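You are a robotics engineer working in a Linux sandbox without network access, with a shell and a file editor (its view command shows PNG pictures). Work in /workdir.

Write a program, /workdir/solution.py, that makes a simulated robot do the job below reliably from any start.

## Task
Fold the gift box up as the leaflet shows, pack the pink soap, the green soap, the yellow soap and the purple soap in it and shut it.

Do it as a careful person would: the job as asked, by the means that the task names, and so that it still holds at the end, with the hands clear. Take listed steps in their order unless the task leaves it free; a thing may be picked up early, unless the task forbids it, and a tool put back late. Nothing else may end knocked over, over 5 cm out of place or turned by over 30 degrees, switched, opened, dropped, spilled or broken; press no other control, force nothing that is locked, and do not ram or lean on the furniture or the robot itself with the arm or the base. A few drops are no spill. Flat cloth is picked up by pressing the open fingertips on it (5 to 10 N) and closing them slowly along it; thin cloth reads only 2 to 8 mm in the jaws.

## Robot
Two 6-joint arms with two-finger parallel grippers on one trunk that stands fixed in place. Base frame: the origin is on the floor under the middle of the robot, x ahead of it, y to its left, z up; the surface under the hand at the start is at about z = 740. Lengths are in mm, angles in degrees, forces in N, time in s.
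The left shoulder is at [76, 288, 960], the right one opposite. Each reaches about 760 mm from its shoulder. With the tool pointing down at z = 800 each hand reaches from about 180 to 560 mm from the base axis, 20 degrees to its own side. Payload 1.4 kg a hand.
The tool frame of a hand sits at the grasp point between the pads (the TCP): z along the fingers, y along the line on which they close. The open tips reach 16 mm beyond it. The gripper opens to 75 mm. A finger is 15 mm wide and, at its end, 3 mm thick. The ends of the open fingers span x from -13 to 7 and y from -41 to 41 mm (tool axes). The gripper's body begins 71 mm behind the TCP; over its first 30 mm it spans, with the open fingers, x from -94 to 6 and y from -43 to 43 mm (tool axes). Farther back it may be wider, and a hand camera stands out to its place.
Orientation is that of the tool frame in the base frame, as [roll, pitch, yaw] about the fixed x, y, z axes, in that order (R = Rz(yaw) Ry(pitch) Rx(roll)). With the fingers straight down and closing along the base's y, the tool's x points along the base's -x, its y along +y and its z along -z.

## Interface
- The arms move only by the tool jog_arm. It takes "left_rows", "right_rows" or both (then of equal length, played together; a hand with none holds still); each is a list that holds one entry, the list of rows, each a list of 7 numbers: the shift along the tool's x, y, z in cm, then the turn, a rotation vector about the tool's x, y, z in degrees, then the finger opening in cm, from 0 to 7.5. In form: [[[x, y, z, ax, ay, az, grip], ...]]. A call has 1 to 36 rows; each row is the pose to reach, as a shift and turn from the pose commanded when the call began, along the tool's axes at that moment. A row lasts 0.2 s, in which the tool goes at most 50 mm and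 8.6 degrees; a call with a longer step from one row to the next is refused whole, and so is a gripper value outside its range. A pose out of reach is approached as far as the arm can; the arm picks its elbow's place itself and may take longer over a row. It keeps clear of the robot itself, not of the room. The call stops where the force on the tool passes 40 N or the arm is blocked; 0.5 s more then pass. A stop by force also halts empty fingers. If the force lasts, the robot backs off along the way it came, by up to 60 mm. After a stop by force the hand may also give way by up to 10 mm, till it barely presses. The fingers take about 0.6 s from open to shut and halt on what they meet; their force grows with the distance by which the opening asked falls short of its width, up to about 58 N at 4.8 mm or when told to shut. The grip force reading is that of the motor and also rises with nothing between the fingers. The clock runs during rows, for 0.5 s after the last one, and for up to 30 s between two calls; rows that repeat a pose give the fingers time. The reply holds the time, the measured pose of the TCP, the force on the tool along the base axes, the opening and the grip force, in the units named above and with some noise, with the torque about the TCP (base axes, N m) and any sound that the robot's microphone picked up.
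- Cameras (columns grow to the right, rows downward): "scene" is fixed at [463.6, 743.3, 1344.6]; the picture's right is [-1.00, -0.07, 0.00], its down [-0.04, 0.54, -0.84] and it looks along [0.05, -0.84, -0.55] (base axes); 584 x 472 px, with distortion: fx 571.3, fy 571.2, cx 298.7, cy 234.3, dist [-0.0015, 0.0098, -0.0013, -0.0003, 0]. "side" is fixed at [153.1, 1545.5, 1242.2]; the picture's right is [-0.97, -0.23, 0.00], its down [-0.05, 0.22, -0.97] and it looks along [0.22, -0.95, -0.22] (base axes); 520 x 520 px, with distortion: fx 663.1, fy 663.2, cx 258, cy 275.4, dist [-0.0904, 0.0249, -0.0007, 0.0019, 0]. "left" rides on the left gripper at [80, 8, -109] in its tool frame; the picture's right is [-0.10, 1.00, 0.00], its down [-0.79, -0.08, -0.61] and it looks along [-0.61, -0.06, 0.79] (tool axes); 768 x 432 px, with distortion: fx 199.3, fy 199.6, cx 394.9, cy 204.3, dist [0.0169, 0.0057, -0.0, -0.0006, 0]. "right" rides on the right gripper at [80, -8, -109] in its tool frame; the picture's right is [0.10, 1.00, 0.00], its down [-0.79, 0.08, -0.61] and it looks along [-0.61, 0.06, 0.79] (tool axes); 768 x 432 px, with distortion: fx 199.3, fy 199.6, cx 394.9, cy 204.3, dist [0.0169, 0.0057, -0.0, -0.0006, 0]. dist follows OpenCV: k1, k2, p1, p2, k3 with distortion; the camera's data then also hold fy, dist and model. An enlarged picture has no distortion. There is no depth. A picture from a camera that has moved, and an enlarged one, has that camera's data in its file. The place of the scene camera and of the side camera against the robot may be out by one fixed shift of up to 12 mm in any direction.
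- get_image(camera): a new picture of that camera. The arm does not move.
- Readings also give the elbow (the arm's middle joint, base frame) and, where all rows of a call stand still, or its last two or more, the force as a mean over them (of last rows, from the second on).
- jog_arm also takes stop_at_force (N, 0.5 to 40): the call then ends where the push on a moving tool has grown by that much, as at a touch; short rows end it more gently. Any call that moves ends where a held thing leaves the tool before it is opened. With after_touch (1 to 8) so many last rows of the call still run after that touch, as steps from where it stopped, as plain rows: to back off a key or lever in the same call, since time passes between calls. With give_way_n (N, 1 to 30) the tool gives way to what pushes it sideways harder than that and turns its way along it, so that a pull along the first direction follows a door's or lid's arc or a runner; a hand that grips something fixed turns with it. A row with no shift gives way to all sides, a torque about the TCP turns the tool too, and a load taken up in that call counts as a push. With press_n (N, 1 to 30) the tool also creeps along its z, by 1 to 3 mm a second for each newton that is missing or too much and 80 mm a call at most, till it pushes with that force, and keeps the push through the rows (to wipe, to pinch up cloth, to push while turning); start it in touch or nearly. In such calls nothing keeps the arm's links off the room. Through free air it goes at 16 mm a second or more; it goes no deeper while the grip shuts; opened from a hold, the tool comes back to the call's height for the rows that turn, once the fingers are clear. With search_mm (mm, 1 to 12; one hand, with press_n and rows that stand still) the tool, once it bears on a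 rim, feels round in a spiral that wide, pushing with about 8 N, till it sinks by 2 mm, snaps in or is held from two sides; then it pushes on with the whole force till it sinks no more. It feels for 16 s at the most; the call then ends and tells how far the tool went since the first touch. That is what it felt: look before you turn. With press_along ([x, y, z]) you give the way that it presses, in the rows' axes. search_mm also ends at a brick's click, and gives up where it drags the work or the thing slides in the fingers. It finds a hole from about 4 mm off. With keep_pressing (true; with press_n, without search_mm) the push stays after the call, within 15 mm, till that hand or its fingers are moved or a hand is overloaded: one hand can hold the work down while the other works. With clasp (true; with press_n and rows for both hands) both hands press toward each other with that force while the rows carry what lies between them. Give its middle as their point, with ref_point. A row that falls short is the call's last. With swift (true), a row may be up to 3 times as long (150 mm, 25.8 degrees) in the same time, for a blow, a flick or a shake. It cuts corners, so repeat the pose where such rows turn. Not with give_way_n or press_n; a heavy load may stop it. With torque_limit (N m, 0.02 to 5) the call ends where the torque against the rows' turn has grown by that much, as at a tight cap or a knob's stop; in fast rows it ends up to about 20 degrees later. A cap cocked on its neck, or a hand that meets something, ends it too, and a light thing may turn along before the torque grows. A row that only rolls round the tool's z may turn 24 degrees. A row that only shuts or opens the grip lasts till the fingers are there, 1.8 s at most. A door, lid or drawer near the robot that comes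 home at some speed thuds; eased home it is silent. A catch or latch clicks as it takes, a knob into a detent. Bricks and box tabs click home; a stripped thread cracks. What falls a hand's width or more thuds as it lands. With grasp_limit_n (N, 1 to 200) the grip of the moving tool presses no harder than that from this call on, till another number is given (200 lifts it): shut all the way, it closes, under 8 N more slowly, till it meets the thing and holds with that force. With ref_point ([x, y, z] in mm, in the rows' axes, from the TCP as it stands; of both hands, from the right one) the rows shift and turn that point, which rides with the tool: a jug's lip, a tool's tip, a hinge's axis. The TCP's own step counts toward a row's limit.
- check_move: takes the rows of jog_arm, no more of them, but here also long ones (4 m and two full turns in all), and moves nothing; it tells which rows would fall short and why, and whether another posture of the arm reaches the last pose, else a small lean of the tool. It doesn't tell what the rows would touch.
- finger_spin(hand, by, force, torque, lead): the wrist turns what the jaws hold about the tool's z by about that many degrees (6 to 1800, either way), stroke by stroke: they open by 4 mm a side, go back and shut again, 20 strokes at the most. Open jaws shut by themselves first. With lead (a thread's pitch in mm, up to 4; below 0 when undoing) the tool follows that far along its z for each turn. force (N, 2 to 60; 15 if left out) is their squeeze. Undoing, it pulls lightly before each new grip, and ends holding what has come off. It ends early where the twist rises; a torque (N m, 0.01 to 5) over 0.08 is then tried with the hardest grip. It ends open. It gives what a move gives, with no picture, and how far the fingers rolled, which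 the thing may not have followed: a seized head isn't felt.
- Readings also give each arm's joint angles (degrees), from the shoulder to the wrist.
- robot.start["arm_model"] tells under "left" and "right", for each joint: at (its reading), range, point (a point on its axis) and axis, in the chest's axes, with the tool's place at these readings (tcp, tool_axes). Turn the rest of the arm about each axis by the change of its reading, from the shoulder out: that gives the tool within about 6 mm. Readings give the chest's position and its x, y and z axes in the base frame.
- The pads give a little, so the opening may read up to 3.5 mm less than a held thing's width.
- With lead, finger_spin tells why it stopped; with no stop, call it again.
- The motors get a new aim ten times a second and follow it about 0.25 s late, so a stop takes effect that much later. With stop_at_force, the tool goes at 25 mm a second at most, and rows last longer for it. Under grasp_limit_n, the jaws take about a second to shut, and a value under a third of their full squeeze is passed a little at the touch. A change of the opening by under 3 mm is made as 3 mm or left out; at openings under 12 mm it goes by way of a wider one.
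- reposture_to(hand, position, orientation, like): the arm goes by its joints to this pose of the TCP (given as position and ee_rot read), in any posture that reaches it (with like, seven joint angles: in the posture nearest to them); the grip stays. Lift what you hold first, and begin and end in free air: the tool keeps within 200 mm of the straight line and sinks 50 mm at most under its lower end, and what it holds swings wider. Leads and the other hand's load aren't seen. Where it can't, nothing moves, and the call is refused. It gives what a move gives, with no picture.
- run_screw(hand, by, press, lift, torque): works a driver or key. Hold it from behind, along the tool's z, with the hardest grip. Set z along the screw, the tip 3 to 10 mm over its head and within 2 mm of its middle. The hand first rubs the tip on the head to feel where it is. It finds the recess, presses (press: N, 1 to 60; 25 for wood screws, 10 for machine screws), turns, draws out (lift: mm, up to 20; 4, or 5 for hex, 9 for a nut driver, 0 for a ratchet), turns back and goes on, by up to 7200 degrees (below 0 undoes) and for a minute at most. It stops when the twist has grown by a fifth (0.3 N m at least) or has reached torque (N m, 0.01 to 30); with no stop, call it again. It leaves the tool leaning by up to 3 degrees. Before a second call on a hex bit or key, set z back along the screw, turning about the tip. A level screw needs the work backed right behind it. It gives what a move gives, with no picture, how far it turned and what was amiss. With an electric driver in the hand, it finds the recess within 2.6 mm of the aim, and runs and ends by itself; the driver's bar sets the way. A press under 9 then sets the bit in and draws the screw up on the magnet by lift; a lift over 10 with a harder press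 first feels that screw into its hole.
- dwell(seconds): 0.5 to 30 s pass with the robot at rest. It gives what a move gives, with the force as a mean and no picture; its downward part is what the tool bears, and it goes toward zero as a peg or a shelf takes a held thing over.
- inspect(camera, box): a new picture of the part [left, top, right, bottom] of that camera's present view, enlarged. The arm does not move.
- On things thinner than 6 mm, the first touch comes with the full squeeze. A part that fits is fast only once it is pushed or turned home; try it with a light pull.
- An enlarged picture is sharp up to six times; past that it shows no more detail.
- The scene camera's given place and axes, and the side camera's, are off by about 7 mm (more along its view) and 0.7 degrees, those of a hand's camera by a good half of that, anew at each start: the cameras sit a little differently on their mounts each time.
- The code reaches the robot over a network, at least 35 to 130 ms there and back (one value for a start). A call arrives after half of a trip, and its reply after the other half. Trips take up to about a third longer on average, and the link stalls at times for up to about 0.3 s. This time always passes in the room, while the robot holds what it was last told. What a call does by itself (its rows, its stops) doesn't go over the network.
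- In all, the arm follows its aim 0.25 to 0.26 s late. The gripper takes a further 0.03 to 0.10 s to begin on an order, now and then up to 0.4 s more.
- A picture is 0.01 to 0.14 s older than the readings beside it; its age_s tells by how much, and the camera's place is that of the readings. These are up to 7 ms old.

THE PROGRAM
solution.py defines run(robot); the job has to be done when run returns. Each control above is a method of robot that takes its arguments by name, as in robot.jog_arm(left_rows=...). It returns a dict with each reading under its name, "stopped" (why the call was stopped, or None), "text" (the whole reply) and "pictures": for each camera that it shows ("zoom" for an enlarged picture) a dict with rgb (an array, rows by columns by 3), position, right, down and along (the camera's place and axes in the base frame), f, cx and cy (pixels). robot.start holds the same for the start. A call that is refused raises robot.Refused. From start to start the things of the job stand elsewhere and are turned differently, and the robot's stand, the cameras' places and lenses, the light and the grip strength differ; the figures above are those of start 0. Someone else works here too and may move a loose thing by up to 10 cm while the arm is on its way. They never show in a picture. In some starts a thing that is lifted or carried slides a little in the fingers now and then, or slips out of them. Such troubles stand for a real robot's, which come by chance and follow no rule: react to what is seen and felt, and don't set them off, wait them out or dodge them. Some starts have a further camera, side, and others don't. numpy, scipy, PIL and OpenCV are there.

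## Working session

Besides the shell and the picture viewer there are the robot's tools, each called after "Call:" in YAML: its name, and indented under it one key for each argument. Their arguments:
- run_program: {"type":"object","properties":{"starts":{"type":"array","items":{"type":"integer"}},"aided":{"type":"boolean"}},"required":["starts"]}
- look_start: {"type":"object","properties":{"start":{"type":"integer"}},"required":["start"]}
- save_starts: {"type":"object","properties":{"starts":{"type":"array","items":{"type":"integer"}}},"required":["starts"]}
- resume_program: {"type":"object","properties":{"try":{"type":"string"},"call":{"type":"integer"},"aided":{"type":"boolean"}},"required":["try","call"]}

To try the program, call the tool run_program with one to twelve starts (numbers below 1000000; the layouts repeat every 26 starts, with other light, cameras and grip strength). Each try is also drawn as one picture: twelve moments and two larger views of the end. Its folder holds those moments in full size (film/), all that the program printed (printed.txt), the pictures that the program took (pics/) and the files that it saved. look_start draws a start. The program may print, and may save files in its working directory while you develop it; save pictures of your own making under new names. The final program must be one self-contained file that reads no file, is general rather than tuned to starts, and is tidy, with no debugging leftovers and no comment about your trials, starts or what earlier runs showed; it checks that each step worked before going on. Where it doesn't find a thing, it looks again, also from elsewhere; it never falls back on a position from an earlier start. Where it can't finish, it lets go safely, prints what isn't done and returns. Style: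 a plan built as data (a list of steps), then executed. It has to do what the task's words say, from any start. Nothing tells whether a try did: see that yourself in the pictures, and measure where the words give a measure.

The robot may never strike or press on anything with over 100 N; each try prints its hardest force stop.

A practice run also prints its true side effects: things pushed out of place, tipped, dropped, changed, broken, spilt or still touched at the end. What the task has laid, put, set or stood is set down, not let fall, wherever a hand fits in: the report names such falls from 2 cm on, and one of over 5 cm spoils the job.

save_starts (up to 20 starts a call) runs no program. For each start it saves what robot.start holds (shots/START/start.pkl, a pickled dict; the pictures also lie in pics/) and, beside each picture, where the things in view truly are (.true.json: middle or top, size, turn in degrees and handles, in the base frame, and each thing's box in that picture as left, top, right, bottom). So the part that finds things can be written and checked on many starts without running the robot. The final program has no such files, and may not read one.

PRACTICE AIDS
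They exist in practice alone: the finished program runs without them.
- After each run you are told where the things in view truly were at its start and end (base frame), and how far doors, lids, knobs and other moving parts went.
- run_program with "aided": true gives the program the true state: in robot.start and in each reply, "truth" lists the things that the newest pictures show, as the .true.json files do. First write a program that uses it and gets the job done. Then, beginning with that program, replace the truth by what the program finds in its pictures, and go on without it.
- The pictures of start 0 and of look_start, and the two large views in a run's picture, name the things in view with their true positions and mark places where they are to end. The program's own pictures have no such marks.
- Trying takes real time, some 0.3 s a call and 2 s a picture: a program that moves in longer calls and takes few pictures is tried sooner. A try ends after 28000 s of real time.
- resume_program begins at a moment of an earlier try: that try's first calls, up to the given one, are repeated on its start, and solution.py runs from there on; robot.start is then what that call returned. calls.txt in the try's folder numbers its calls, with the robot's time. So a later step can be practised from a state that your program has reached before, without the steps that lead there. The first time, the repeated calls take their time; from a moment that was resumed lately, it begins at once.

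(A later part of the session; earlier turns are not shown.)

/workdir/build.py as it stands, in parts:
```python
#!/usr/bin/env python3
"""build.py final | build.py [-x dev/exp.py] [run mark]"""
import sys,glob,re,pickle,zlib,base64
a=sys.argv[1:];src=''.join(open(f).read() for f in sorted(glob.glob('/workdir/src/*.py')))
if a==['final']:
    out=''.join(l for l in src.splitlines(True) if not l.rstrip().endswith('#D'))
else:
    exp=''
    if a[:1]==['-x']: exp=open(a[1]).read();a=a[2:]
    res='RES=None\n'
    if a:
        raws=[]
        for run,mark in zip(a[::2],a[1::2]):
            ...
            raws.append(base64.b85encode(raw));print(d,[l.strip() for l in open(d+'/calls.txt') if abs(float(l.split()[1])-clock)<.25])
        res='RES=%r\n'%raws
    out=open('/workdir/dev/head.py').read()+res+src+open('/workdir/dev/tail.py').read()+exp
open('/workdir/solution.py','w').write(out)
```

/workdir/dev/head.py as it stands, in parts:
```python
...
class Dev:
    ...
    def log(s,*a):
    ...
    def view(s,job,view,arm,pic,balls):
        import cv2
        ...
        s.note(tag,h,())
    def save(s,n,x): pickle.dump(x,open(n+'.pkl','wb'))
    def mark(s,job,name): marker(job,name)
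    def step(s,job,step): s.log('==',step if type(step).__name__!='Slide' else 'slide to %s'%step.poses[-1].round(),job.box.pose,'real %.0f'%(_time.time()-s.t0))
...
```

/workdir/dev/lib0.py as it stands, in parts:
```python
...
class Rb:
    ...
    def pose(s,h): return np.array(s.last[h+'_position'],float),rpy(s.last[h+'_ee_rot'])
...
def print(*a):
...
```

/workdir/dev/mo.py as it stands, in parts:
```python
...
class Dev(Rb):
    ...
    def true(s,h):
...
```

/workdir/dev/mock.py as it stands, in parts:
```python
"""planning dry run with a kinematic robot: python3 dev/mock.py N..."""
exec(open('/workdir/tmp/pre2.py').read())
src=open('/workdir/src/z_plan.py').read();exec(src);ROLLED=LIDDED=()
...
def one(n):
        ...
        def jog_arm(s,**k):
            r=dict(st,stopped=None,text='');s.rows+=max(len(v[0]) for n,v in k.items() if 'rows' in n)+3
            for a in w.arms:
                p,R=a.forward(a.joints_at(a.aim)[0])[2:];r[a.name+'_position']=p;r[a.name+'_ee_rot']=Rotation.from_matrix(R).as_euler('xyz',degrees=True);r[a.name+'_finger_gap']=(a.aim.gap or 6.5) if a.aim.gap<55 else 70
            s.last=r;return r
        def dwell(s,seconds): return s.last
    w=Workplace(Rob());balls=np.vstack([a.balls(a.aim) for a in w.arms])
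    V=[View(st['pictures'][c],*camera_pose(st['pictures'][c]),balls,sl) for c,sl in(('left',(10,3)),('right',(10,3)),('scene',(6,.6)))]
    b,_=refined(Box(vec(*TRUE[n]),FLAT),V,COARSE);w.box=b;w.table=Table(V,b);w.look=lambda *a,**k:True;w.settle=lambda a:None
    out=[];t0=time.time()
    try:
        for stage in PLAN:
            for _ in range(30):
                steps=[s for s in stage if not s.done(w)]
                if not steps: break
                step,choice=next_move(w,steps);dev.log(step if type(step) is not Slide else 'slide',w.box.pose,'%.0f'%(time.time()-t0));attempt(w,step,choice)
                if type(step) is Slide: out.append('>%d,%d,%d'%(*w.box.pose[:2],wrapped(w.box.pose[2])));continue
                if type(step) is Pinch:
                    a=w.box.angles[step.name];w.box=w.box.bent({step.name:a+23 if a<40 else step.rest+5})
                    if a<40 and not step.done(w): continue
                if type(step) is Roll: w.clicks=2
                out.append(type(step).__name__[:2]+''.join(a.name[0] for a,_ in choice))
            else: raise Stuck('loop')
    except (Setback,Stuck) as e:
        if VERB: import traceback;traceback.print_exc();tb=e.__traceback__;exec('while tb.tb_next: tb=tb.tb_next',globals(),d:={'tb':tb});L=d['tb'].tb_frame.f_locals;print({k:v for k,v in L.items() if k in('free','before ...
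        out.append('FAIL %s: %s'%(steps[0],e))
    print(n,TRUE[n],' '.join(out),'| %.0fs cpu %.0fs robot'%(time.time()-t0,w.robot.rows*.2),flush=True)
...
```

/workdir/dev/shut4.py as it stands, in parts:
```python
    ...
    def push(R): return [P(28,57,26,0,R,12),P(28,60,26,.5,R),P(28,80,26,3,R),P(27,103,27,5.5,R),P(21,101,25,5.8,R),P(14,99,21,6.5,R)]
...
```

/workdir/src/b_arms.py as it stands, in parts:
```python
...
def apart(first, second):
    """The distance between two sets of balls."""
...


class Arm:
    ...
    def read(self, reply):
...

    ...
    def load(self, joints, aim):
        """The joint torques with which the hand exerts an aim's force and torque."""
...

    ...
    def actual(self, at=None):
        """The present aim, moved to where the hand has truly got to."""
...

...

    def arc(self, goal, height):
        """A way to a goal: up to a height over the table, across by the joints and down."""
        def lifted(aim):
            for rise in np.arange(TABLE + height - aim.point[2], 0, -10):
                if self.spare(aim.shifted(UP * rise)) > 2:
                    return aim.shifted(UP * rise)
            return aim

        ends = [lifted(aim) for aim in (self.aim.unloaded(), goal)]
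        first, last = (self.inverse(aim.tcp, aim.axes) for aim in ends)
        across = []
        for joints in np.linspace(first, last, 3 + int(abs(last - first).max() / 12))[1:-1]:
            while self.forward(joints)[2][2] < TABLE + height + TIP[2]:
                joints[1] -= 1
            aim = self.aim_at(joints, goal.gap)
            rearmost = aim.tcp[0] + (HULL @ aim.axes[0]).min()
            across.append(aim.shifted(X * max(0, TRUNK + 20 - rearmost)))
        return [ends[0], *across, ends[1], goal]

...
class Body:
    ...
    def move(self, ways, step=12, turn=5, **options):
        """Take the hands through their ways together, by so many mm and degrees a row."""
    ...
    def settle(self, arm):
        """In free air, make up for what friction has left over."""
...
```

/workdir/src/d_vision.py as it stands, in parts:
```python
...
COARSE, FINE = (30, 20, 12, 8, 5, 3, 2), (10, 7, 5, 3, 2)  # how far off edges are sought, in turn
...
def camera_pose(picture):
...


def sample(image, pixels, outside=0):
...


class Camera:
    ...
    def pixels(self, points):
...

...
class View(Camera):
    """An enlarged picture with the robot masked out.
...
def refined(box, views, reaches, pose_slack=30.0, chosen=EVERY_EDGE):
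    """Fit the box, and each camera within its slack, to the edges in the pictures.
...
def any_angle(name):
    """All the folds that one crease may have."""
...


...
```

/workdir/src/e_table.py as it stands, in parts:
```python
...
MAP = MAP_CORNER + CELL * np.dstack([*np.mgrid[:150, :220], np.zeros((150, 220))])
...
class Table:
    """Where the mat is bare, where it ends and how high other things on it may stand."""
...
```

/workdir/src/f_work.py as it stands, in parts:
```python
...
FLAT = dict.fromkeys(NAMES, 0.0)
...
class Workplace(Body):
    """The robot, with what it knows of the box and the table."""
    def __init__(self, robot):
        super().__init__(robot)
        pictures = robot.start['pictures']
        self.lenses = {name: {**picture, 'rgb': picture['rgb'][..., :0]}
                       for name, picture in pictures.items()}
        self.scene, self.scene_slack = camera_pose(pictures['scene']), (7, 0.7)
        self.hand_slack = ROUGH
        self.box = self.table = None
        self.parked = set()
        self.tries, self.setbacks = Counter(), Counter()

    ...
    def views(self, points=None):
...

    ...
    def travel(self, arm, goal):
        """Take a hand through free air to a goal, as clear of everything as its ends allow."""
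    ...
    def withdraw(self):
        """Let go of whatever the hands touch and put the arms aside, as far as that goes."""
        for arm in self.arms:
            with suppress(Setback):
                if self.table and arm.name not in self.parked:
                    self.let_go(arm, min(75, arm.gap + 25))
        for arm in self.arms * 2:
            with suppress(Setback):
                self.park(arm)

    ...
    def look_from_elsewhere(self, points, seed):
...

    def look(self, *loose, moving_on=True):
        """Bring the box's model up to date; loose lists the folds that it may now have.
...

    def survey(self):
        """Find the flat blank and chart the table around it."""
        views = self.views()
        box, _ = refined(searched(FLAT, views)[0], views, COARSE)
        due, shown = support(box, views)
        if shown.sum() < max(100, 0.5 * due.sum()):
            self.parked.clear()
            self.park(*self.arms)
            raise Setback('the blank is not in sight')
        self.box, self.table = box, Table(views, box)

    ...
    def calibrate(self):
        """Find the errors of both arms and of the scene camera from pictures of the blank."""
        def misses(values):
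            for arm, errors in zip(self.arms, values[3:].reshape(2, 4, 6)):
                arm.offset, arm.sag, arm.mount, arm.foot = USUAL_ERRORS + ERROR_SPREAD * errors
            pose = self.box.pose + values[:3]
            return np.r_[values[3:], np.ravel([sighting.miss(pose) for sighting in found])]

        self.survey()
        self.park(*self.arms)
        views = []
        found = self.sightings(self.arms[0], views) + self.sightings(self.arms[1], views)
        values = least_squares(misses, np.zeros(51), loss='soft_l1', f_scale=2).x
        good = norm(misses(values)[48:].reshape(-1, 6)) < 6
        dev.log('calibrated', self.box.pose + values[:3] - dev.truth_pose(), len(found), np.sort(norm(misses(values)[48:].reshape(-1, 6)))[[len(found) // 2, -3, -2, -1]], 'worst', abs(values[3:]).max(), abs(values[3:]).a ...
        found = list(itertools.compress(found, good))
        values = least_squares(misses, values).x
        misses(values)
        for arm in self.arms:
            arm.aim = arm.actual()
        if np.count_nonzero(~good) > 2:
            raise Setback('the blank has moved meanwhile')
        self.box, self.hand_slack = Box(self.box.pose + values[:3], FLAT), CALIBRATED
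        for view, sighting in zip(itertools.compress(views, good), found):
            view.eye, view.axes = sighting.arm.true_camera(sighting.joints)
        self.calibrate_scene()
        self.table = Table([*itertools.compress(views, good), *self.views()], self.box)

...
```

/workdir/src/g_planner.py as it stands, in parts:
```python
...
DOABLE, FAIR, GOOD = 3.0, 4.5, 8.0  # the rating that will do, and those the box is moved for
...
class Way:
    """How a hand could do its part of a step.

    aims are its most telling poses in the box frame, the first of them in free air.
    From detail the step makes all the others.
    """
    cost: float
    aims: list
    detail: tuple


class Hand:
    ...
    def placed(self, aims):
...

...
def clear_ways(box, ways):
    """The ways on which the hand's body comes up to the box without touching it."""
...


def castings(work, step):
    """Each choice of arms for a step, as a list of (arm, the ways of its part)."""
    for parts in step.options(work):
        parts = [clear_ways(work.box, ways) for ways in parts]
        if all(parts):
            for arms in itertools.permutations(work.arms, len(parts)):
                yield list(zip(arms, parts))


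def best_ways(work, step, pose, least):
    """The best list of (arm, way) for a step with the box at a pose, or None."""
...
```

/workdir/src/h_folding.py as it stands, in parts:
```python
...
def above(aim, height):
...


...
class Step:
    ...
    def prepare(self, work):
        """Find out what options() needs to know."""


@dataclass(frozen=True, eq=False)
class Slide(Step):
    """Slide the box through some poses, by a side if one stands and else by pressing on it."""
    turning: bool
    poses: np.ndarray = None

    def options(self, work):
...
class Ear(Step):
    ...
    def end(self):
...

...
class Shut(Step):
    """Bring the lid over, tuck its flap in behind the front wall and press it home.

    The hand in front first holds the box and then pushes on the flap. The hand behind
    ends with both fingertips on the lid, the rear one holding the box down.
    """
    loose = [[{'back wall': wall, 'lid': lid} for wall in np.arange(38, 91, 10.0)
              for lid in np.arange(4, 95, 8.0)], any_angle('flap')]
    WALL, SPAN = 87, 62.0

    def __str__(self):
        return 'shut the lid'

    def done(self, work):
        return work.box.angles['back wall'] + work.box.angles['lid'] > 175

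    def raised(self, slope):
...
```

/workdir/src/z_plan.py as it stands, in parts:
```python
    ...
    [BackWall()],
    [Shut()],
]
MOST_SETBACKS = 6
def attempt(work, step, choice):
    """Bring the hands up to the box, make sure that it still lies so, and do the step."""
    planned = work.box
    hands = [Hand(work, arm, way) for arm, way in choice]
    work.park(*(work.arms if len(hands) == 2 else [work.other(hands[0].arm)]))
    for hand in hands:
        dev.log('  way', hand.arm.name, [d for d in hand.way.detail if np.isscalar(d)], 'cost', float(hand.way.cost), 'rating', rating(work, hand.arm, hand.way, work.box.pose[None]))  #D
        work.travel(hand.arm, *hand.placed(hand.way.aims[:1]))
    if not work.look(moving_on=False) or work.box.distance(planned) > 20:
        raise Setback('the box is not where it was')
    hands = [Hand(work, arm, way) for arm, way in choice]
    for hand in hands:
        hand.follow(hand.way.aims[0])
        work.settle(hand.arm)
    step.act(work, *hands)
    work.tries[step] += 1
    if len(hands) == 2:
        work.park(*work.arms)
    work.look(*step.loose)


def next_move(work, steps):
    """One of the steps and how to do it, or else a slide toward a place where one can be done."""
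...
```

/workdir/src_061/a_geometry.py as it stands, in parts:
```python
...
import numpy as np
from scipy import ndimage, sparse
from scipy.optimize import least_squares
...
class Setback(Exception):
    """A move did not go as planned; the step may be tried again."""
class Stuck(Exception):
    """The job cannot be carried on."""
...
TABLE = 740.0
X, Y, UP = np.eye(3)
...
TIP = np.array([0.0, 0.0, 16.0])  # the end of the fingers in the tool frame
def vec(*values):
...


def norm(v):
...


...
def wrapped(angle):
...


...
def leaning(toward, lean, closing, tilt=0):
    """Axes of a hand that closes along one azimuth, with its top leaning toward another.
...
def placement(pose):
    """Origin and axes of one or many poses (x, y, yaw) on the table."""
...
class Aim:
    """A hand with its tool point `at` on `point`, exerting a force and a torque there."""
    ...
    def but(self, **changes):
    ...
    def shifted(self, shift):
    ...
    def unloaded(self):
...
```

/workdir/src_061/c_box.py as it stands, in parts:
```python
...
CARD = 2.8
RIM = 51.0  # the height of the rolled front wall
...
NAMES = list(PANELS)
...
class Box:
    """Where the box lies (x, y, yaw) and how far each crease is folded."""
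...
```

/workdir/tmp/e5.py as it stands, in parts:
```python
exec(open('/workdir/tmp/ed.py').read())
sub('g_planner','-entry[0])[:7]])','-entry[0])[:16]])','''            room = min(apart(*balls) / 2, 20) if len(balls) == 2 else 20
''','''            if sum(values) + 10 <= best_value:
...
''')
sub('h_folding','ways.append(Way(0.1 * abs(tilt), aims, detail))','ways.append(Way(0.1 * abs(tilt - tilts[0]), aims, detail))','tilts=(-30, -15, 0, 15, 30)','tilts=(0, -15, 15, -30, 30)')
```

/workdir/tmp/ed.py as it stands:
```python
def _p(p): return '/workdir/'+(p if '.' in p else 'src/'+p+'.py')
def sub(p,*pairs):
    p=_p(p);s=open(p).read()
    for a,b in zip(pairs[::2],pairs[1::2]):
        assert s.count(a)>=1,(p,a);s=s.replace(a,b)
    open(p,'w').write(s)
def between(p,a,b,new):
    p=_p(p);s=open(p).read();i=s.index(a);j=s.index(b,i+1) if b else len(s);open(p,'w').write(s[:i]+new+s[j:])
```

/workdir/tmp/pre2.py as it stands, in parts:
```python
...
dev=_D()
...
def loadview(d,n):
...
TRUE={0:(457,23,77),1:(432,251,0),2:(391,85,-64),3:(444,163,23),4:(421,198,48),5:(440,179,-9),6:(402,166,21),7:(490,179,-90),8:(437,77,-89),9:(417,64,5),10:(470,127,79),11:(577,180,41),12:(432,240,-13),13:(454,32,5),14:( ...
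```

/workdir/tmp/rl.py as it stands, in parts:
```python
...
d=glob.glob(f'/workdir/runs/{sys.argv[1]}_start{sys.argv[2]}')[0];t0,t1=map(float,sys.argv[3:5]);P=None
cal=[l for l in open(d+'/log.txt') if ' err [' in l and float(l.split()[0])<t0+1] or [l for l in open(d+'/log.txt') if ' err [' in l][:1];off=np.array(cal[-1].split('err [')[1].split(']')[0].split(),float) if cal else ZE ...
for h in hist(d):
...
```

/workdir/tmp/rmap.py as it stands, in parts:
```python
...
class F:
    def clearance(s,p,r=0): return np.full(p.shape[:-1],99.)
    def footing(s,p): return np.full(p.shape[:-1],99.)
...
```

View /workdir/tmp/a.png

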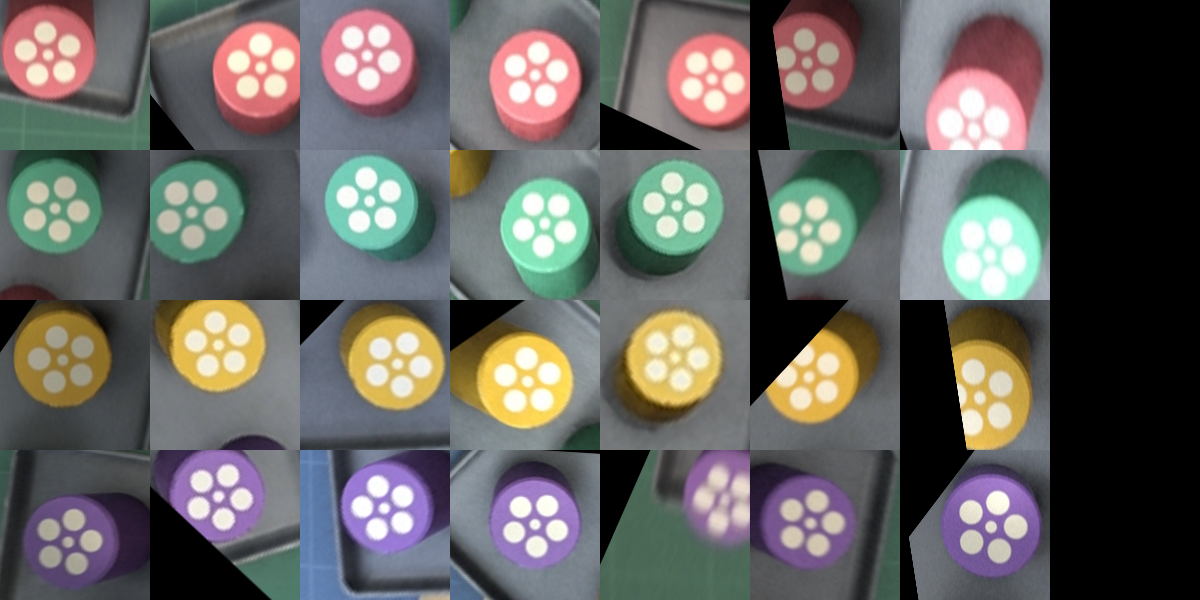

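```bash
cd /workdir && cat > src/e_soaps.py <<'E'


# ---------------------------------------------------------------- seeing the soaps

SOAP_RADIUS, SOAP_HEIGHT = 19.0, 20.0
SOAP_TOP = TABLE + SOAP_HEIGHT + 3.5  # lying on the tray or in the box
HUES = {'pink': 352, 'green': 153, 'yellow': 44, 'purple': 273}


def square(middle, reach, step):
    """A level grid of points round a place, at the height of the soaps' tops."""
    x, y = np.mgrid[-reach:reach + 1:step, -reach:reach + 1:step]
    return np.dstack([x + middle[0], y + middle[1], np.full(x.shape, SOAP_TOP)])


def ring_mean(image, radius, width, waves=0):
    """The mean of an image on a ring round each point, weighted by so many waves along it."""
    x, y = np.mgrid[-22:23, -22:23]
    ring = np.exp(-((np.hypot(x, y) - radius) / width) ** 2 / 2)
    return signal.fftconvolve(image, ring / ring.sum() * np.exp(-1j * waves * np.arctan2(y, x)), 'same')


def soaps_in(view, middle, reach):
    """The soaps that a view shows round a place, known by their round tops and their flowers."""
    points = square(middle, reach, 1)
    rgb = sample(view.rgb, view.pixels(points))
    shades = np.log(rgb + 25)
    white = shades.min(2)
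    spread = ring_mean(white ** 2, 9.5, 1.5) - ring_mean(white, 9.5, 1.5) ** 2
    flower = 2 * abs(ring_mean(white, 9.5, 1.5, 5)) ** 2 / (spread.real + 0.002)
    along_x, along_y = np.gradient(shades, axis=(0, 1))
    slopes = ((along_x + 1j * along_y) ** 2).sum(2)
    score = flower + ring_mean(slopes / (abs(slopes) + 0.001), SOAP_RADIUS - 0.5, 0.8, 2).real
    peaks = np.argwhere((score > 0.75) & (score == ndimage.maximum_filter(score, 41)))
    found = {}
    for peak in sorted(map(tuple, peaks), key=score.__getitem__):
        rim = abs(norm(points - points[peak]) - 16) < 1
        hue, saturation, _ = cv2.cvtColor(np.median(rgb[rim], 0)[None, None], cv2.COLOR_RGB2HSV)[0, 0]
        colour = min(HUES, key=lambda name: abs(wrapped(HUES[name] - hue)))
        dev.peak(points[peak], score[peak], flower[peak], hue, saturation)  #D
        if saturation > 0.2 and abs(wrapped(HUES[colour] - hue)) < 28:
            found[colour] = points[peak]
    return found
E
sed -i 's/from scipy import ndimage, sparse/from scipy import ndimage, signal, sparse/' src/a_geometry.py
cat > tmp/soaptest.py <<'E'
exec(open('/workdir/tmp/pre2.py').read())
PK=[]
dev.peak=lambda *a:PK.append(a)
rows=[];t0=time.time();nv=0
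for d in sorted(glob.glob('/workdir/runs/061*'))+sorted(glob.glob('/workdir/runs/060_start24*')):
    n=int(d.split('start')[1].split('_')[0])%26
    S=np.array([t['centre'][:2] for t in json.load(open(f'/workdir/shots/{n}/pics/000_right.true.json'))['things'] if t['name']=='soap'])
    fs=sorted(glob.glob(d+'/v*.pkl'))
    for f in fs[:32:2]+fs[32::14]:
        w=loadview(d,int(f[-7:-4]));nv+=1
        for mid in (S.mean(0),vec(*TRUE[n][:2])):
            PK.clear();F=soaps_in(w,mid,130)
            for p,sc,fl,h,s in PK:
                e=norm(S-p[:2]);k=e.argmin()
                rows.append((n,int(f[-7:-4]),k if e[k]<32 else -1,e[k],sc,fl,h,s,any((v==p).all() for v in F.values()),[list(HUES).index(c) for c,v in F.items() if (v==p).all()]))
print(nv,time.time()-t0)
for k in range(4):
    r=np.array([x[3:8] for x in rows if x[2]==k]);print(k,len(r),'err,score,flower,hue,sat');r[:,3]=wrapped(r[:,3]-list(HUES.values())[k]);print(np.round(np.percentile(r,[0,10,50,90,100],axis=0).T*[[1],[100],[100],[1],[100]]))
print('false',[(x[0],x[1],int(x[3]),round(x[4],2),round(x[5],2),int(x[6]),round(float(x[7]),2),x[8]) for x in rows if x[2]<0][:30])
print('wrong',[x[:3] for x in rows if x[2]>=0 and x[9]!=[x[2]]])
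E
OMP_NUM_THREADS=1 python3 tmp/soaptest.py
```

```text
188 11.556331872940063
0 76 err,score,flower,hue,sat
[[  1.   2.  10.  22.  31.]
 [ 75.  95. 138. 155. 161.]
 [  5.  20.  50.  63.  67.]
 [ -8.   1.   5.  10. 164.]
 [ 24.  28.  37.  45.  48.]]
1 76 err,score,flower,hue,sat
[[   1.    3.   11.   22.   30.]
 [  96.  117.  138.  155.  158.]
 [  14.   33.   52.   62.   66.]
 [-147.  -10.   -1.    6.   16.]
 [  25.   30.   36.   42.   44.]]
2 72 err,score,flower,hue,sat
[[  0.   2.  10.  24.  31.]
 [ 84. 113. 143. 160. 163.]
 [ 10.  29.  54.  66.  69.]
 [ -5.  -3.  -1.   2.  16.]
 [ 32.  46.  57.  66.  70.]]
3 67 err,score,flower,hue,sat
[[  0.   3.   9.  23.  32.]
 [ 79. 106. 135. 148. 156.]
 [ 12.  27.  52.  63.  68.]
 [-22.  -8.   1.   5.  20.]
 [ 18.  26.  33.  39.  42.]]
false [(0, 1, 33, np.float64(1.28), np.float64(0.34), 41, 0.54, True), (0, 1, 33, np.float64(1.28), np.float64(0.41), 274, 0.29, True), (0, 1, 33, np.float64(1.28), np.float64(0.41), 148, 0.32, True), (0, 1, 34, np.float64(1.34), np.float64(0.43), 359, 0.38, True), (0, 7, 38, np.float64(0.83), np.float64(0.05), 14, 0.3, True), (1, 7, 41, np.float64(0.87), np.float64(0.43), 270, 0.4, True), (1, 7, 41, np.float64(0.98), np.float64(0.48), 157, 0.4, True), (1, 7, 41, np.float64(1.1), np.float64(0.6), 356, 0.34, True), (1, 7, 40, np.float64(1.21), np.float64(0.65), 43, 0.67, True), (11, 3, 35, np.float64(1.12), np.float64(0.26), 165, 0.29, True), (11, 9, 35, np.float64(0.81), np.float64(0.03), 160, 0.2, True), (11, 11, 41, np.float64(0.93), np.float64(0.09), 45, 0.36, True), (11, 11, 36, np.float64(0.95), np.float64(0.12), 163, 0.26, True), (16, 27, 34, np.float64(1.16), np.float64(0.51), 267, 0.35, True), (22, 5, 40, np.float64(0.79), np.float64(0.03), 141, 0.24, True), (9, 25, 33, np.float64(0.8), np.float64(0.19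), 1, 0.36, True), (9, 27, 39, np.float64(0.86), np.float64(0.09), 0, 0.36, True), (9, 27, 33, np.float64(1.06), np.float64(0.19), 147, 0.31, True)]
wrong [(0, 9, np.int64(1)), (22, 25, np.int64(3)), (9, 7, np.int64(3)), (24, 3, np.int64(0)), (24, 3, np.int64(1))]
```

```bash
cd /workdir && sed -i 's/fs\[:32:2\]+fs\[32::14\]/fs[31::4]/; s/+sorted(glob.glob(.\/workdir\/runs\/060_start24\*.))//' tmp/soaptest.py && OMP_NUM_THREADS=1 python3 tmp/soaptest.py
```

```text
276 17.737253189086914
0 94 err,score,flower,hue,sat
[[  1.   1.   8.  12.  13.]
 [ 76. 107. 153. 161. 162.]
 [ 11.  34.  61.  67.  68.]
 [ -4.   0.   5.   9.  13.]
 [ 18.  34.  42.  46.  48.]]
1 90 err,score,flower,hue,sat
[[  0.   2.   8.  12.  15.]
 [ 76. 125. 145. 155. 156.]
 [ 15.  37.  56.  62.  64.]
 [-16.  -5.  -0.   6.   7.]
 [ 29.  33.  39.  43.  44.]]
2 86 err,score,flower,hue,sat
[[  0.   4.   7.  13.  18.]
 [ 78. 115. 150. 160. 165.]
 [ 11.  39.  59.  68.  69.]
 [ -5.  -3.  -1.   1.   4.]
 [ 45.  57.  63.  69.  70.]]
3 67 err,score,flower,hue,sat
[[  0.   3.   9.  12.  15.]
 [ 79. 122. 144. 150. 157.]
 [ 12.  46.  53.  62.  69.]
 [ -5.  -5.   2.   5.  16.]
 [ 21.  33.  37.  40.  42.]]
false []
wrong [(16, 124, np.int64(0))]
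```

```bash
cd /workdir && cat > tmp/s2.py <<'E'
exec(open('/workdir/tmp/pre2.py').read())
for d in sorted(glob.glob('/workdir/runs/061*')):
    n=int(d.split('start')[1].split('_')[0])%26
    S=np.array([t['centre'][:2] for t in json.load(open(f'/workdir/shots/{n}/pics/000_right.true.json'))['things'] if t['name']=='soap'])
    fs=sorted(glob.glob(d+'/v*.pkl'));E={}
    for f in fs[31::3]+fs[32::7]+fs[33::7]:
        w=loadview(d,int(f[-7:-4]))
        for c,p in soaps_in(w,S.mean(0),130).items(): E.setdefault(w.meta['name'],[]).append((int(f[-7:-4]),*(p[:2]-S[list(HUES).index(c)])))
    print(n,[l for l in open(d+'/log.txt') if 'calibrated' in l][-1][:50])
    for k,v in E.items(): v=np.array(sorted(v));print('   ',k,len(v),'first',v[:3,1:].mean(0),'med',np.median(v[:,1:],0),'sd',v[:,1:].std(0))
E
OMP_NUM_THREADS=1 python3 tmp/s2.py
```

```text
0  108 calibrated [ 9.1 -3.  -0.7] 24 [1.5 2.3 2.4 2
    scene 147 first [ 8.7 -5.3] med [ 9. -5.] sd [0.5 0.7]
    left 20 first [ 9. -6.] med [ 9. -5.] sd [1.9 1.9]
    right 19 first [ 8.  -4.3] med [ 8. -3.] sd [0.8 1.3]
1  108 calibrated [-11.4  -1.8  -0.5] 23 [1.8 2.5 2.
    scene 123 first [-12.2  -2.8] med [-11.5  -2.8] sd [0.5 0.2]
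    right 39 first [-11.5  -3.4] med [-11.5  -1.8] sd [0.4 0.9]
    left 11 first [-11.5  -4.1] med [-11.5  -2.8] sd [0.9 2.3]
11  110 calibrated [ 4.9 -2.2  0.1] 24 [1.7 2.4 2.4 2
16  100 calibrated [-0.9  0.4  0.1] 24 [1.8 2.1 2.5 2
    scene 112 first [-1. -1.] med [-1. -1.] sd [2.4 2. ]
    right 31 first [2. 2.] med [2. 1.] sd [1.8 2.1]
    left 16 first [-1.7 -2. ] med [-1. -1.] sd [2.  3.7]
22  115 calibrated [-7.6  0.5 -0.1] 24 [1.9 2.6 2.7 2
    scene 79 first [-7.7  0.3] med [-8.  0.] sd [0.4 0.5]
    left 17 first [-8.  -1.3] med [-8.  0.] sd [0.9 2.6]
    right 14 first [-8. -1.] med [-8. -1.] sd [0.3 0.6]
9  109 calibrated [ 3.  -3.8 -0.5] 24 [1.9 2.1 2.2 2
    scene 276 first [ 0.  -7.7] med [ 0. -7.] sd [0.5 0.7]
    left 32 first [0.  0.7] med [0. 1.] sd [0.8 3.5]
    right 25 first [-1.  -5.7] med [-1. -5.] sd [0.5 1. ]
```

```bash
cd /workdir && cat > src/i_packing.py <<'E'


# ---------------------------------------------------------------- the packing

SLOTS = np.array([(-20, 22), (20, -17), (44, 22), (-44, -17)], float)  # clear of wings and flap
SPOTS = np.mgrid[-48:49:2, -19:26:2].reshape(2, -1).T.astype(float)
HOLDING, RELEASING, TAKING = 25.0, 50.0, 58.0  # finger openings for a soap

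# Points on the outside of two fingers that release a soap, from their end.
FINGERS = np.array([(x, side * (RELEASING / 2 + 2.5 + 0.18 * back), -back) for back in range(0, 64, 3)
                    for side in (-1, 1) for x in np.linspace(-6 - 0.85 * back, 6, 4)])


@dataclass(frozen=True)
class Pack(Step):
    """Fetch a soap and set it down in the box."""
    colour: str
    most_tries = 6

    def __str__(self):
        return f'pack the {self.colour} soap'

    def done(self, work):
        return self.colour in work.packed

    def prepare(self, work):
        if self.colour not in work.soaps:
            work.find_soap(self.colour)

    def arm(self, work):
        return min(work.arms, key=lambda arm: norm(arm.base - work.soaps[self.colour]))

    def taking(self, work):
        """The best aim at which open fingers stand round the soap, or None."""
        arm, top = self.arm(work), work.soaps[self.colour]
        things = [(*(other - UP * SOAP_HEIGHT / 2), SOAP_RADIUS)
                  for colour, other in work.soaps.items() if colour != self.colour]
        things = np.vstack([np.pad(work.box.points(), ((0, 0), (0, 1))), *things])
        best, best_value = None, -np.inf
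        for closing, tilt in itertools.product(range(0, 360, 10), range(-42, 1, 3)):
            aim = Aim(top - UP * (SOAP_HEIGHT - 7), leaning(0, 0, closing, tilt), TAKING)
            spare = min(arm.spare(aim), arm.spare(above(aim, 30)))
            if spare > 0:
                balls = arm.balls(aim)
                high = balls[balls[:, 2] - balls[:, 3] > TABLE + 60]
                room = min(apart(balls, things) + 6, work.table.clearance(high[:, :3], high[:, 3]).min())
                value = min(spare, room, GOOD) - 0.1 * abs(tilt + 20) + 0.1 * (spare + min(room, 20))
                if room > 0 and value > best_value:
                    best, best_value = aim, value
        return best

    @staticmethod
    def fits(aim, neighbours):
        """Whether the fingers keep clear of the box's walls and of the soaps in it."""
        points = FINGERS @ aim.axes.T + aim.point
        inside, low = points[points[:, 2] < RIM + 3], points[points[:, 2] < CARD + SOAP_HEIGHT + 2]
        return ((abs(inside[:, :2] - [0, 2]) < [79, 48]).all()
                and all(norm(low[:, :2] - place).min() > SOAP_RADIUS + 3 for place in neighbours))

    def options(self, work):
        taking = self.taking(work)
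        if not taking:
            return []
        held_at = -np.degrees(np.arccos(-taking.axes[2, 2]))
        spots, ways = SPOTS, []
        for place in work.packed.values():
            spots = spots[norm(spots - place) > 2 * SOAP_RADIUS + 6]
        for order, slot in enumerate(SLOTS if len(spots) else []):
            spot = spots[norm(spots - slot).argmin()]
            for closing, tilt in itertools.product(range(0, 360, 15), (-28, -20, -12, -4)):
                aim = Aim(vec(*spot, CARD + 5), leaning(0, 0, closing, tilt), HOLDING)
                if abs(tilt - held_at) < 20 and self.fits(aim, work.packed.values()):
                    cost = 0.3 * order + 0.4 * norm(spot - slot) + 0.1 * abs(tilt - held_at)
                    ways.append(Way(cost, [above(aim, 62), aim.but(gap=RELEASING)], (aim,), self.arm(work)))
        return [(ways,)]

    def fetch(self, work, hand):
        def approach():
            aim = self.taking(work)
            if not aim:
                raise Setback(f'the {self.colour} soap is out of reach')
            return aim, arm.lifted(aim, 75)

        arm = hand.arm
        work.find_soap(self.colour)
        for _ in range(4):
            expected = work.soaps[self.colour]
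            aim, over = approach()
            work.travel(arm, over)
            work.find_soap(self.colour)
            if norm(work.soaps[self.colour] - expected) < 12 and self.arm(work) is arm:
                aim = aim.shifted(work.soaps[self.colour] - expected)
                work.move({arm: [above(aim, 24)]})
                work.settle(arm)
                work.move({arm: [aim]})
                dev.soap('round', work, arm, self.colour)  #D
                return work.take_up(arm, aim.but(gap=HOLDING))
        raise Setback(f'the {self.colour} soap does not stay where it is')

    def act(self, work, hand):
        aim, = hand.placed(hand.way.detail)
        work.set_down(hand.arm, aim)
        dev.soap('set', work, hand.arm, self.colour)  #D
        work.soaps[self.colour] = vec(*aim.point[:2], SOAP_TOP)

    def check(self, work):
        work.look()
        work.find_soap(self.colour)
E
python3 - <<'E'
exec(open('tmp/ed.py').read())
sub('b_arms','''    def arc(self, goal, height):
        """A way to a goal: up to a height over the table, across by the joints and down."""
        def lifted(aim):
            for rise in np.arange(TABLE + height - aim.point[2], 0, -10):
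                if self.spare(aim.shifted(UP * rise)) > 2:
                    return aim.shifted(UP * rise)
            return aim

        ends = [lifted(aim) for aim in (self.aim.unloaded(), goal)]
''','''    def lifted(self, aim, height):
        """An aim raised to a height over the table, or as far as the arm gets."""
        for rise in np.arange(TABLE + height - aim.point[2], 0, -10):
            if self.spare(aim.shifted(UP * rise)) > 2:
                return aim.shifted(UP * rise)
        return aim

    def arc(self, goal, height):
        """A way to a goal: up to a height over the table, across by the joints and down."""
        ends = [self.lifted(aim, height) for aim in (self.aim.unloaded(), goal)]
''')
sub('e_soaps',"HUES = {","HOLDING, RELEASING, TAKING = 25.0, 50.0, 58.0  # finger openings for a soap\nHUES = {")
sub('i_packing',"HOLDING, RELEASING, TAKING = 25.0, 50.0, 58.0  # finger openings for a soap\n","")
sub('f_work','''        self.parked = set()
''','''        self.soaps = {}  # where the top of each soap was last seen
        self.packed = {}  # where in the box frame those lie that are packed
        self.borrowed = {}  # from where an arm has taken the soap that it holds
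        self.parked = set()
''','''            with suppress(Setback):
                if self.table and arm.name not in self.parked:
''','''            with suppress(Setback):
                self.put_back(arm)
            with suppress(Setback):
                if self.table and arm.name not in self.parked:
''','''    def survey(self):
''','''    def spot_soaps(self, middle, reach):
        """Note the soaps that show round a place, as the nearest camera sees them."""
        found = {}
        for view in sorted(self.views(square(middle, reach, 10).reshape(-1, 3)),
                           key=lambda view: -norm(view.eye[:2] - middle[:2])):
            found.update(soaps_in(view, middle, reach))
        origin, axes = placement(self.box.pose)
        for colour, top in found.items():
            self.soaps[colour], self.packed[colour] = top, ((top - origin) @ axes)[:2]
            if (abs(self.packed[colour] - [0, 3]) > [57, 31]).any():
                del self.packed[colour]
        dev.spotted(self, found)  #D
        return found

    def find_soap(self, colour):
        """Look for a soap where it last was, then all over the table, then from elsewhere."""
        tiles = MAP[25:125:25, 25:175:25].reshape(-1, 3)
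        tiles = tiles[self.table.footing(tiles) > -60]
        last = self.soaps.get(colour, MAP[(self.table.height > 0) & (self.table.inland > 30)
                                          & (MAP[..., 0] < 600) & (MAP[..., 1] < 200)].mean(0))
        for attempt, target in enumerate([last, placement(self.box.pose)[0], last, *tiles[::3]]):
            places = [(last, 55), *((tile, 110) for tile in tiles[norm(tiles - last).argsort()])]
            if any(colour in self.spot_soaps(*place) for place in places):
                return
            self.look_from_elsewhere(square(target, 70, 10).reshape(-1, 3), attempt)
        raise Stuck(f'the {colour} soap is nowhere to be seen')

    def holds_soap(self, arm):
        return arm.name in self.borrowed and abs(arm.gap - 2 * SOAP_RADIUS) < 7

    def take_up(self, arm, aim):
        self.borrowed[arm.name] = aim
        arm.aim = aim
        self.move({arm: [aim] * 6}, grasp_limit_n=14)
        dev.soap('gripped', self, arm)  #D
        self.move({arm: [arm.lifted(aim, 65)]})
        if not self.holds_soap(arm):
            raise Setback('there is no soap between the fingers')

    def set_down(self, arm, aim):
        self.move({arm: [aim.shifted(UP * 12)]})
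        self.move({arm: [aim] * 2}, step=5)
        dev.soap('lowered', self, arm)  #D
        del self.borrowed[arm.name]
        self.move({arm: [aim.but(gap=RELEASING)] * 2}, grasp_limit_n=200)
        self.move({arm: [arm.lifted(arm.aim, 85)]})

    def put_back(self, arm):
        """Set a soap that is still in the hand down where it came from."""
        if self.holds_soap(arm):
            aim = self.borrowed[arm.name]
            arm.aim = arm.aim.but(point=arm.actual(TIP).point, at=TIP, gap=HOLDING)
            self.travel(arm, arm.lifted(aim, 60))
            self.set_down(arm, aim)
        self.borrowed.pop(arm.name, None)

    def survey(self):
''')
sub('g_planner','''    From detail the step makes all the others.
    """
    cost: float
    aims: list
    detail: tuple
''','''    From detail the step makes all the others. Unless an arm is named, either may do it.
    """
    cost: float
    aims: list
    detail: tuple
    arm: Arm = None
''','''        if all(parts):
            for arms in itertools.permutations(work.arms, len(parts)):
                yield list(zip(arms, parts))
''','''        for arms in itertools.permutations(work.arms, len(parts)):
            own = [[way for way in ways if way.arm in (None, arm)] for arm, ways in zip(arms, parts)]
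            if all(own):
                yield list(zip(arms, own))
''')
sub('h_folding','''        """Find out what options() needs to know."""
''','''        """Find out what options() needs to know."""

    def fetch(self, work, *hands):
        """Take up what the hands are to bring to the box."""

    def check(self, work):
        """See what has come of a try."""
        work.look(*self.loose)
''','''    loose = [[{'back wall': wall, 'lid': lid} for wall in np.arange(38, 91, 10.0)
              for lid in np.arange(4, 95, 8.0)], any_angle('flap')]
''','''    loose = [[{'back wall': wall, 'lid': lid, 'flap': 86.0 if wall + lid > 160 else 62.0}
              for wall in np.arange(38, 91, 10.0) for lid in np.arange(4, 95, 8.0)]]
''')
sub('z_plan','''    [Shut()],
''','''    [Pack(colour) for colour in ('pink', 'green', 'yellow', 'purple')],
    [Shut()],
''','''    for hand in hands:
        dev.log('  way\'''','''    step.fetch(work, *hands)
    for hand in hands:
        dev.log('  way\'''','''    work.look(*step.loose)


def next''','''    step.check(work)


def next''','''            work.look(*step.loose)
    raise''','''            step.check(work)
    raise''')
sub('dev/head.py','''    def save(s''','''    def peak(s,*a): pass
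    def true_soaps(s): return np.array([t['centre']+[t['tilt']] for t in s.truth if t['name']=='soap']).reshape(-1,4)
    def spotted(s,job,found):
        if found: s.log('    spotted',*['%s %s'%(c[:2],job.packed[c].round() if c in job.packed else p[:2].round()) for c,p in found.items()])
    def soap(s,tag,job,arm,colour=None):
        x=arm.actual(TIP);T=s.true_soaps();o=''
        if len(T) and s.P is not None:
            T=T-np.r_[s.P[:2]-job.box.pose[:2],0,0];t=T[norm(T[:,:2]-x.point[:2]).argmin()];o='soap-tip %s z %.0f tilt %.0f'%((t[:2]-x.point[:2]).round(),t[2],t[3])
        s.log('    '+tag,'lag',arm.aim.point-x.point,'z %.1f'%x.point[2],'F',arm.push.round(),'g %.1f'%arm.gap,'tilt %.0f'%np.degrees(np.arccos(-x.axes[2,2])),o)
    def save(s''')
sub('dev/mock.py',"w.settle=lambda a:None","""w.settle=lambda a:None
    w.soaps={c:vec(*t['centre'][:2],SOAP_TOP) for c,t in zip(HUES,[t for t in json.load(open(f'/workdir/shots/{n}/pics/000_right.true.json'))['things'] if t['name']=='soap'])}
    def find(c):
        o,R=placement(w.box.pose);l=((w.soaps[c]-o)@R)[:2]
        if (abs(l)<[57,31]).all(): w.packed[c]=l
    w.find_soap=find;w.holds_soap=lambda a:True""")
sub('dev/mock.py',"if type(step) is Roll: w.clicks=2","if type(step) is Roll: w.clicks=2\n                if type(step) is Pack: out.append(step.colour[:2]+'%d,%d'%tuple(w.packed[step.colour]));continue")
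E
grep -n "e_soaps\|sorted(glob" build.py tmp/pre2.py | head -3; time OMP_NUM_THREADS=1 python3 dev/mock.py 13
```

```text
build.py:4:a=sys.argv[1:];src=''.join(open(f).read() for f in sorted(glob.glob('/workdir/src/*.py')))
tmp/pre2.py:5:for f in sorted(glob.glob('/workdir/src/[a-y]_*.py')): exec(compile(open(f).read(),f,'exec'))
13 (454, 32, 5) >421,123,5 Pil >461,203,85 Pil >421,43,-4 Earl Earl Earl Earl Frrl >381,-16,-24 Rorl Lor Pil >461,-16,45 Pil Pil >461,-16,25 Barl pi-19,20 ye20,-17 FAIL pack the green soap: there is no good place for the box | 54s cpu 689s robot
real	0m55.434s
user	0m51.630s
sys	0m3.325s
```

```bash
cd /workdir && cat > tmp/pk.py <<'E'
exec(open('/workdir/tmp/pre2.py').read())
def setup(n,pose):
    st=pickle.load(open(f'/workdir/shots/{n}/start.pkl','rb'))
    class Rob: start=st
    w=Workplace(Rob());balls=np.vstack([a.balls(a.aim) for a in w.arms])
    V=[View(st['pictures'][c],*camera_pose(st['pictures'][c]),balls,sl) for c,sl in(('left',(10,3)),('right',(10,3)),('scene',(6,.6)))]
    b,_=refined(Box(vec(*TRUE[n]),FLAT),V,COARSE);w.table=Table(V,b)
    A=dict(FLAT,**{k:90. for k in NAMES[1:]});A.update({'back wall':45,'lid':10,'flap':55});w.box=Box(vec(*pose),A)
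    w.soaps={c:vec(*t['centre'][:2],SOAP_TOP) for c,t in zip(HUES,[t for t in json.load(open(f'/workdir/shots/{n}/pics/000_right.true.json'))['things'] if t['name']=='soap'])}
    return w
if __name__=='__main__':
  for n in range(26):
    w=setup(n,(450,130,0));o=[]
    for c in HUES:
        s=Pack(c);a=s.taking(w)
        if a: o.append('%s t%.0f sp%.0f'%(s.arm(w).name[0],np.degrees(np.arccos(-a.axes[2,2])),s.arm(w).spare(a)))
        else: o.append('NONE')
        del w.soaps[c]
    print(n,o)
  w=setup(13,(450,130,0));s=Pack('purple')
  for k,slot in enumerate(SLOTS):
    print(slot,[(cl,t) for cl in range(0,360,15) for t in (-28,-20,-12,-4) if s.fits(Aim(vec(*slot,CARD+5),leaning(0,0,cl,t)),np.delete(SLOTS,k,0))])
    ways=[Way(0,[above(a,62),a],(cl,t)) for cl in range(0,360,15) for t in (-28,-20,-12,-4) if s.fits(a:=Aim(vec(*slot,CARD+5),leaning(0,0,cl,t),50),np.delete(SLOTS,k,0))]
    print('  clear',[x.detail for x in clear_ways(w.box,ways)])
E
OMP_NUM_THREADS=1 python3 tmp/pk.py
```

```text
0 ['r t27 sp12', 'r t21 sp12', 'r t21 sp12', 'r t21 sp12']
1 ['r t21 sp12', 'r t21 sp12', 'r t21 sp12', 'r t21 sp12']
2 ['r t21 sp12', 'r t21 sp12', 'r t21 sp12', 'r t21 sp12']
3 ['r t21 sp10', 'r t21 sp12', 'r t21 sp12', 'r t21 sp12']
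4 ['r t21 sp10', 'r t21 sp12', 'r t21 sp12', 'r t21 sp12']
5 ['r t21 sp11', 'r t21 sp12', 'r t21 sp12', 'r t21 sp12']
6 ['r t21 sp12', 'r t21 sp12', 'r t21 sp12', 'r t21 sp12']
7 ['r t21 sp12', 'r t21 sp12', 'r t21 sp12', 'r t21 sp12']
8 ['r t21 sp12', 'r t21 sp12', 'r t21 sp12', 'r t15 sp3']
9 ['r t21 sp12', 'r t21 sp12', 'r t21 sp12', 'r t21 sp12']
10 ['r t21 sp12', 'r t12 sp12', 'r t15 sp12', 'r t21 sp12']
11 ['r t21 sp12', 'r t21 sp12', 'r t21 sp12', 'r t21 sp12']
12 ['r t21 sp12', 'r t21 sp12', 'r t21 sp12', 'r t21 sp12']
13 ['r t42 sp12', 'r t42 sp12', 'r t27 sp12', 'r t21 sp12']
14 ['r t27 sp12', 'r t21 sp12', 'r t21 sp12', 'r t21 sp12']
15 ['r t21 sp12', 'r t21 sp12', 'r t21 sp12', 'r t21 sp12']
16 ['r t21 sp12', 'r t21 sp12', 'r t21 sp12', 'r t21 sp12']
17 ['r t21 sp12', 'r t21 sp12', 'r t21 sp12', 'r t21 sp12']
18 ['r t21 sp12', 'r t21 sp12', 'r t21 sp12', 'r t21 sp12']
19 ['r t21 sp12', 'r t21 sp12', 'r t21 sp12', 'r t21 sp12']
20 ['r t21 sp12', 'r t21 sp12', 'r t21 sp12', 'r t30 sp12']
21 ['r t21 sp12', 'r t21 sp12', 'r t21 sp12', 'r t21 sp12']
22 ['r t21 sp12', 'r t21 sp12', 'r t21 sp12', 'r t24 sp12']
23 ['r t21 sp12', 'r t21 sp12', 'r t21 sp12', 'r t21 sp12']
24 ['r t21 sp12', 'r t21 sp12', 'r t21 sp12', 'r t21 sp12']
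25 ['r t21 sp12', 'r t21 sp12', 'r t21 sp12', 'r t21 sp12']
[-20.  22.] [(0, -20), (0, -12), (0, -4), (180, -28), (180, -20), (330, -4), (345, -12)]
  clear [(0, -4), (180, -28), (180, -20), (330, -4)]
[ 20. -17.] [(0, -28), (0, -20), (0, -12), (150, -4), (165, -12), (180, -20), (180, -12), (180, -4), (345, -20)]
  clear [(0, -20), (0, -12), (150, -4), (165, -12), (180, -20), (180, -12), (180, -4), (345, -20)]
[44. 22.] []
  clear []
[-44. -17.] []
  clear []
```

```bash
cd /workdir && python3 - <<'E'
exec(open('tmp/ed.py').read())
sub('i_packing','[(-20, 22), (20, -17), (44, 22), (-44, -17)]','[(-16, 23), (16, -17), (40, 23), (-40, -17)]','np.mgrid[-48:49:2, -19:26:2]','np.mgrid[-44:45:2, -19:26:2]',
'side * (RELEASING / 2 + 2.5 + 0.18 * back), -back) for back in range(0, 64, 3)\n                    for side in (-1, 1) for x','side * (RELEASING / 2 + np.interp(back, [0, 30, 75], [2.5, 8, 25])), -back)\n                    for back in range(0, 64, 3) for side in (-1, 1)\n                    for x',
'< [79, 48]','< [83, 50]','abs(tilt - held_at) < 20','abs(tilt - held_at) < 24','0.1 * abs(tilt + 20) + 0.1','0.2 * abs(tilt + 20) + 0.1')
sub('e_soaps','25.0, 50.0, 58.0','25.0, 48.0, 58.0')
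E
OMP_NUM_THREADS=1 python3 tmp/pk.py | tail -8; (./mockall > tmp/mockall.out 2>&1 &) ; sleep 570; cat tmp/mockall.out
```

```text
[-16.  23.] [(0, -20), (0, -12), (0, -4), (180, -28), (180, -20), (180, -12)]
  clear [(0, -4), (180, -28), (180, -20), (180, -12)]
[ 16. -17.] [(0, -28), (0, -20), (0, -12), (180, -28), (180, -20), (180, -12), (180, -4)]
  clear [(0, -20), (0, -12), (180, -28), (180, -20), (180, -12), (180, -4)]
[40. 23.] [(0, -20), (0, -12), (0, -4), (165, -28), (165, -20), (180, -28), (180, -20), (180, -12), (345, -12), (345, -4)]
  clear [(0, -4), (165, -28), (165, -20), (180, -28), (180, -20)]
[-40. -17.] [(0, -28), (0, -20), (0, -12), (165, -12), (165, -4), (180, -28), (180, -20), (180, -12), (180, -4), (330, -28), (345, -28), (345, -20)]
  clear [(0, -20), (0, -12), (165, -12), (165, -4), (180, -28), (180, -20), (180, -12), (180, -4), (345, -20)]
Still running in the background as job /tmp/bash_jobs.1000/2967dedf153f (pid 10964).
```

```bash
cd /workdir; sleep 100; cat tmp/mockall.out; wc -l tmp/mock.txt; sort -n tmp/mock.txt | sed 's/.*Ba[rl][rl]//' | cut -c1-150
```

```text
25 tmp/mock.txt
 pi-15,22 gr16,-17 ye-40,-16 pu40,23 Shrl | 38s cpu 789s robot
 >432,94,19 pi-15,22 gr-40,-17 ye12,-11 >392,94,9 pu39,23 Shrl | 61s cpu 821s robot
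 >303,164,176 pi15,-16 gr-40,-16 ye40,23 >283,124,176 pu-15,23 >423,124,16 Shrl | 56s cpu 846s robot
 pi-15,22 gr-40,-16 ye11,-10 >430,15,12 pu39,23 Shrl | 41s cpu 818s robot
 pi-16,22 gr15,-17 ye40,22 pu-40,-17 >368,128,18 Shrl | 43s cpu 797s robot
 >321,151,170 pi15,-17 gr-40,-16 ye40,23 >301,111,170 pu-16,22 >401,131,10 Shrl | 63s cpu 866s robot
 >365,127,171 pi15,-17 gr-40,-17 ye40,22 >345,87,171 pu-15,22 Shlr | 47s cpu 825s robot
 pi-16,23 gr15,-17 ye-40,-17 pu39,22 Shrl | 37s cpu 795s robot
 pi-16,23 gr15,-17 ye40,22 pu-39,-17 Shrl | 34s cpu 752s robot
 pi-16,23 gr-40,-17 ye11,-10 >439,2,15 pu39,23 Shrl | 35s cpu 809s robot
 pi-16,23 gr-39,-17 ye12,-11 >459,-18,18 pu39,23 Shrl | 39s cpu 788s robot
 >417,82,-148 pi16,-17 gr39,23 >417,102,-88 ye-16,22 pu-40,-16 >417,142,161 Shlr | 58s cpu 871s robot
 pi-16,23 gr15,-16 ye39,22 pu-39,-17 >377,141,-2 Shrl | 37s cpu 779s robot
 pi-16,23 gr16,-17 ye40,23 pu-39,-17 Shrl | 38s cpu 788s robot
 >351,138,-177 pi15,-16 gr40,22 ye-40,-17 >351,78,-177 pu-15,22 >451,98,22 Shrl | 55s cpu 872s robot
 pi-16,23 gr16,-17 ye-39,-17 pu40,22 Shrl | 38s cpu 802s robot
 >391,98,153 pi15,-17 gr-40,-17 ye40,23 >371,78,153 pu-15,23 >411,138,163 Shlr | 61s cpu 862s robot
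 >343,136,-175 pi16,-16 gr-39,-16 ye40,23 >343,116,-175 pu-16,23 >423,156,14 Shrl | 60s cpu 872s robot
 >363,119,171 pi15,-16 gr-40,-17 ye40,23 >343,119,171 pu-16,22 >463,99,21 Shrl | 49s cpu 861s robot
 pi-15,23 gr-40,-16 ye12,-11 >455,-14,18 pu39,23 Shrl | 44s cpu 842s robot
 pi-15,22 gr-40,-17 ye12,-11 >436,6,13 pu39,23 Shrl | 42s cpu 809s robot
 >339,145,-176 pi16,-17 gr40,22 ye-39,-16 >299,105,-176 pu-16,22 >419,145,13 Shrl | 58s cpu 872s robot
 >304,165,-179 pi16,-16 gr-39,-17 ye39,22 >304,105,-179 pu-16,22 Shlr | 50s cpu 827s robot
 pi-40,-17 gr-16,23 >449,-8,52 ye16,-17 pu39,23 >429,31,12 Shrl | 41s cpu 794s robot
 pi-16,22 gr15,-16 ye-39,-16 pu40,22 Shrl | 36s cpu 804s robot
```

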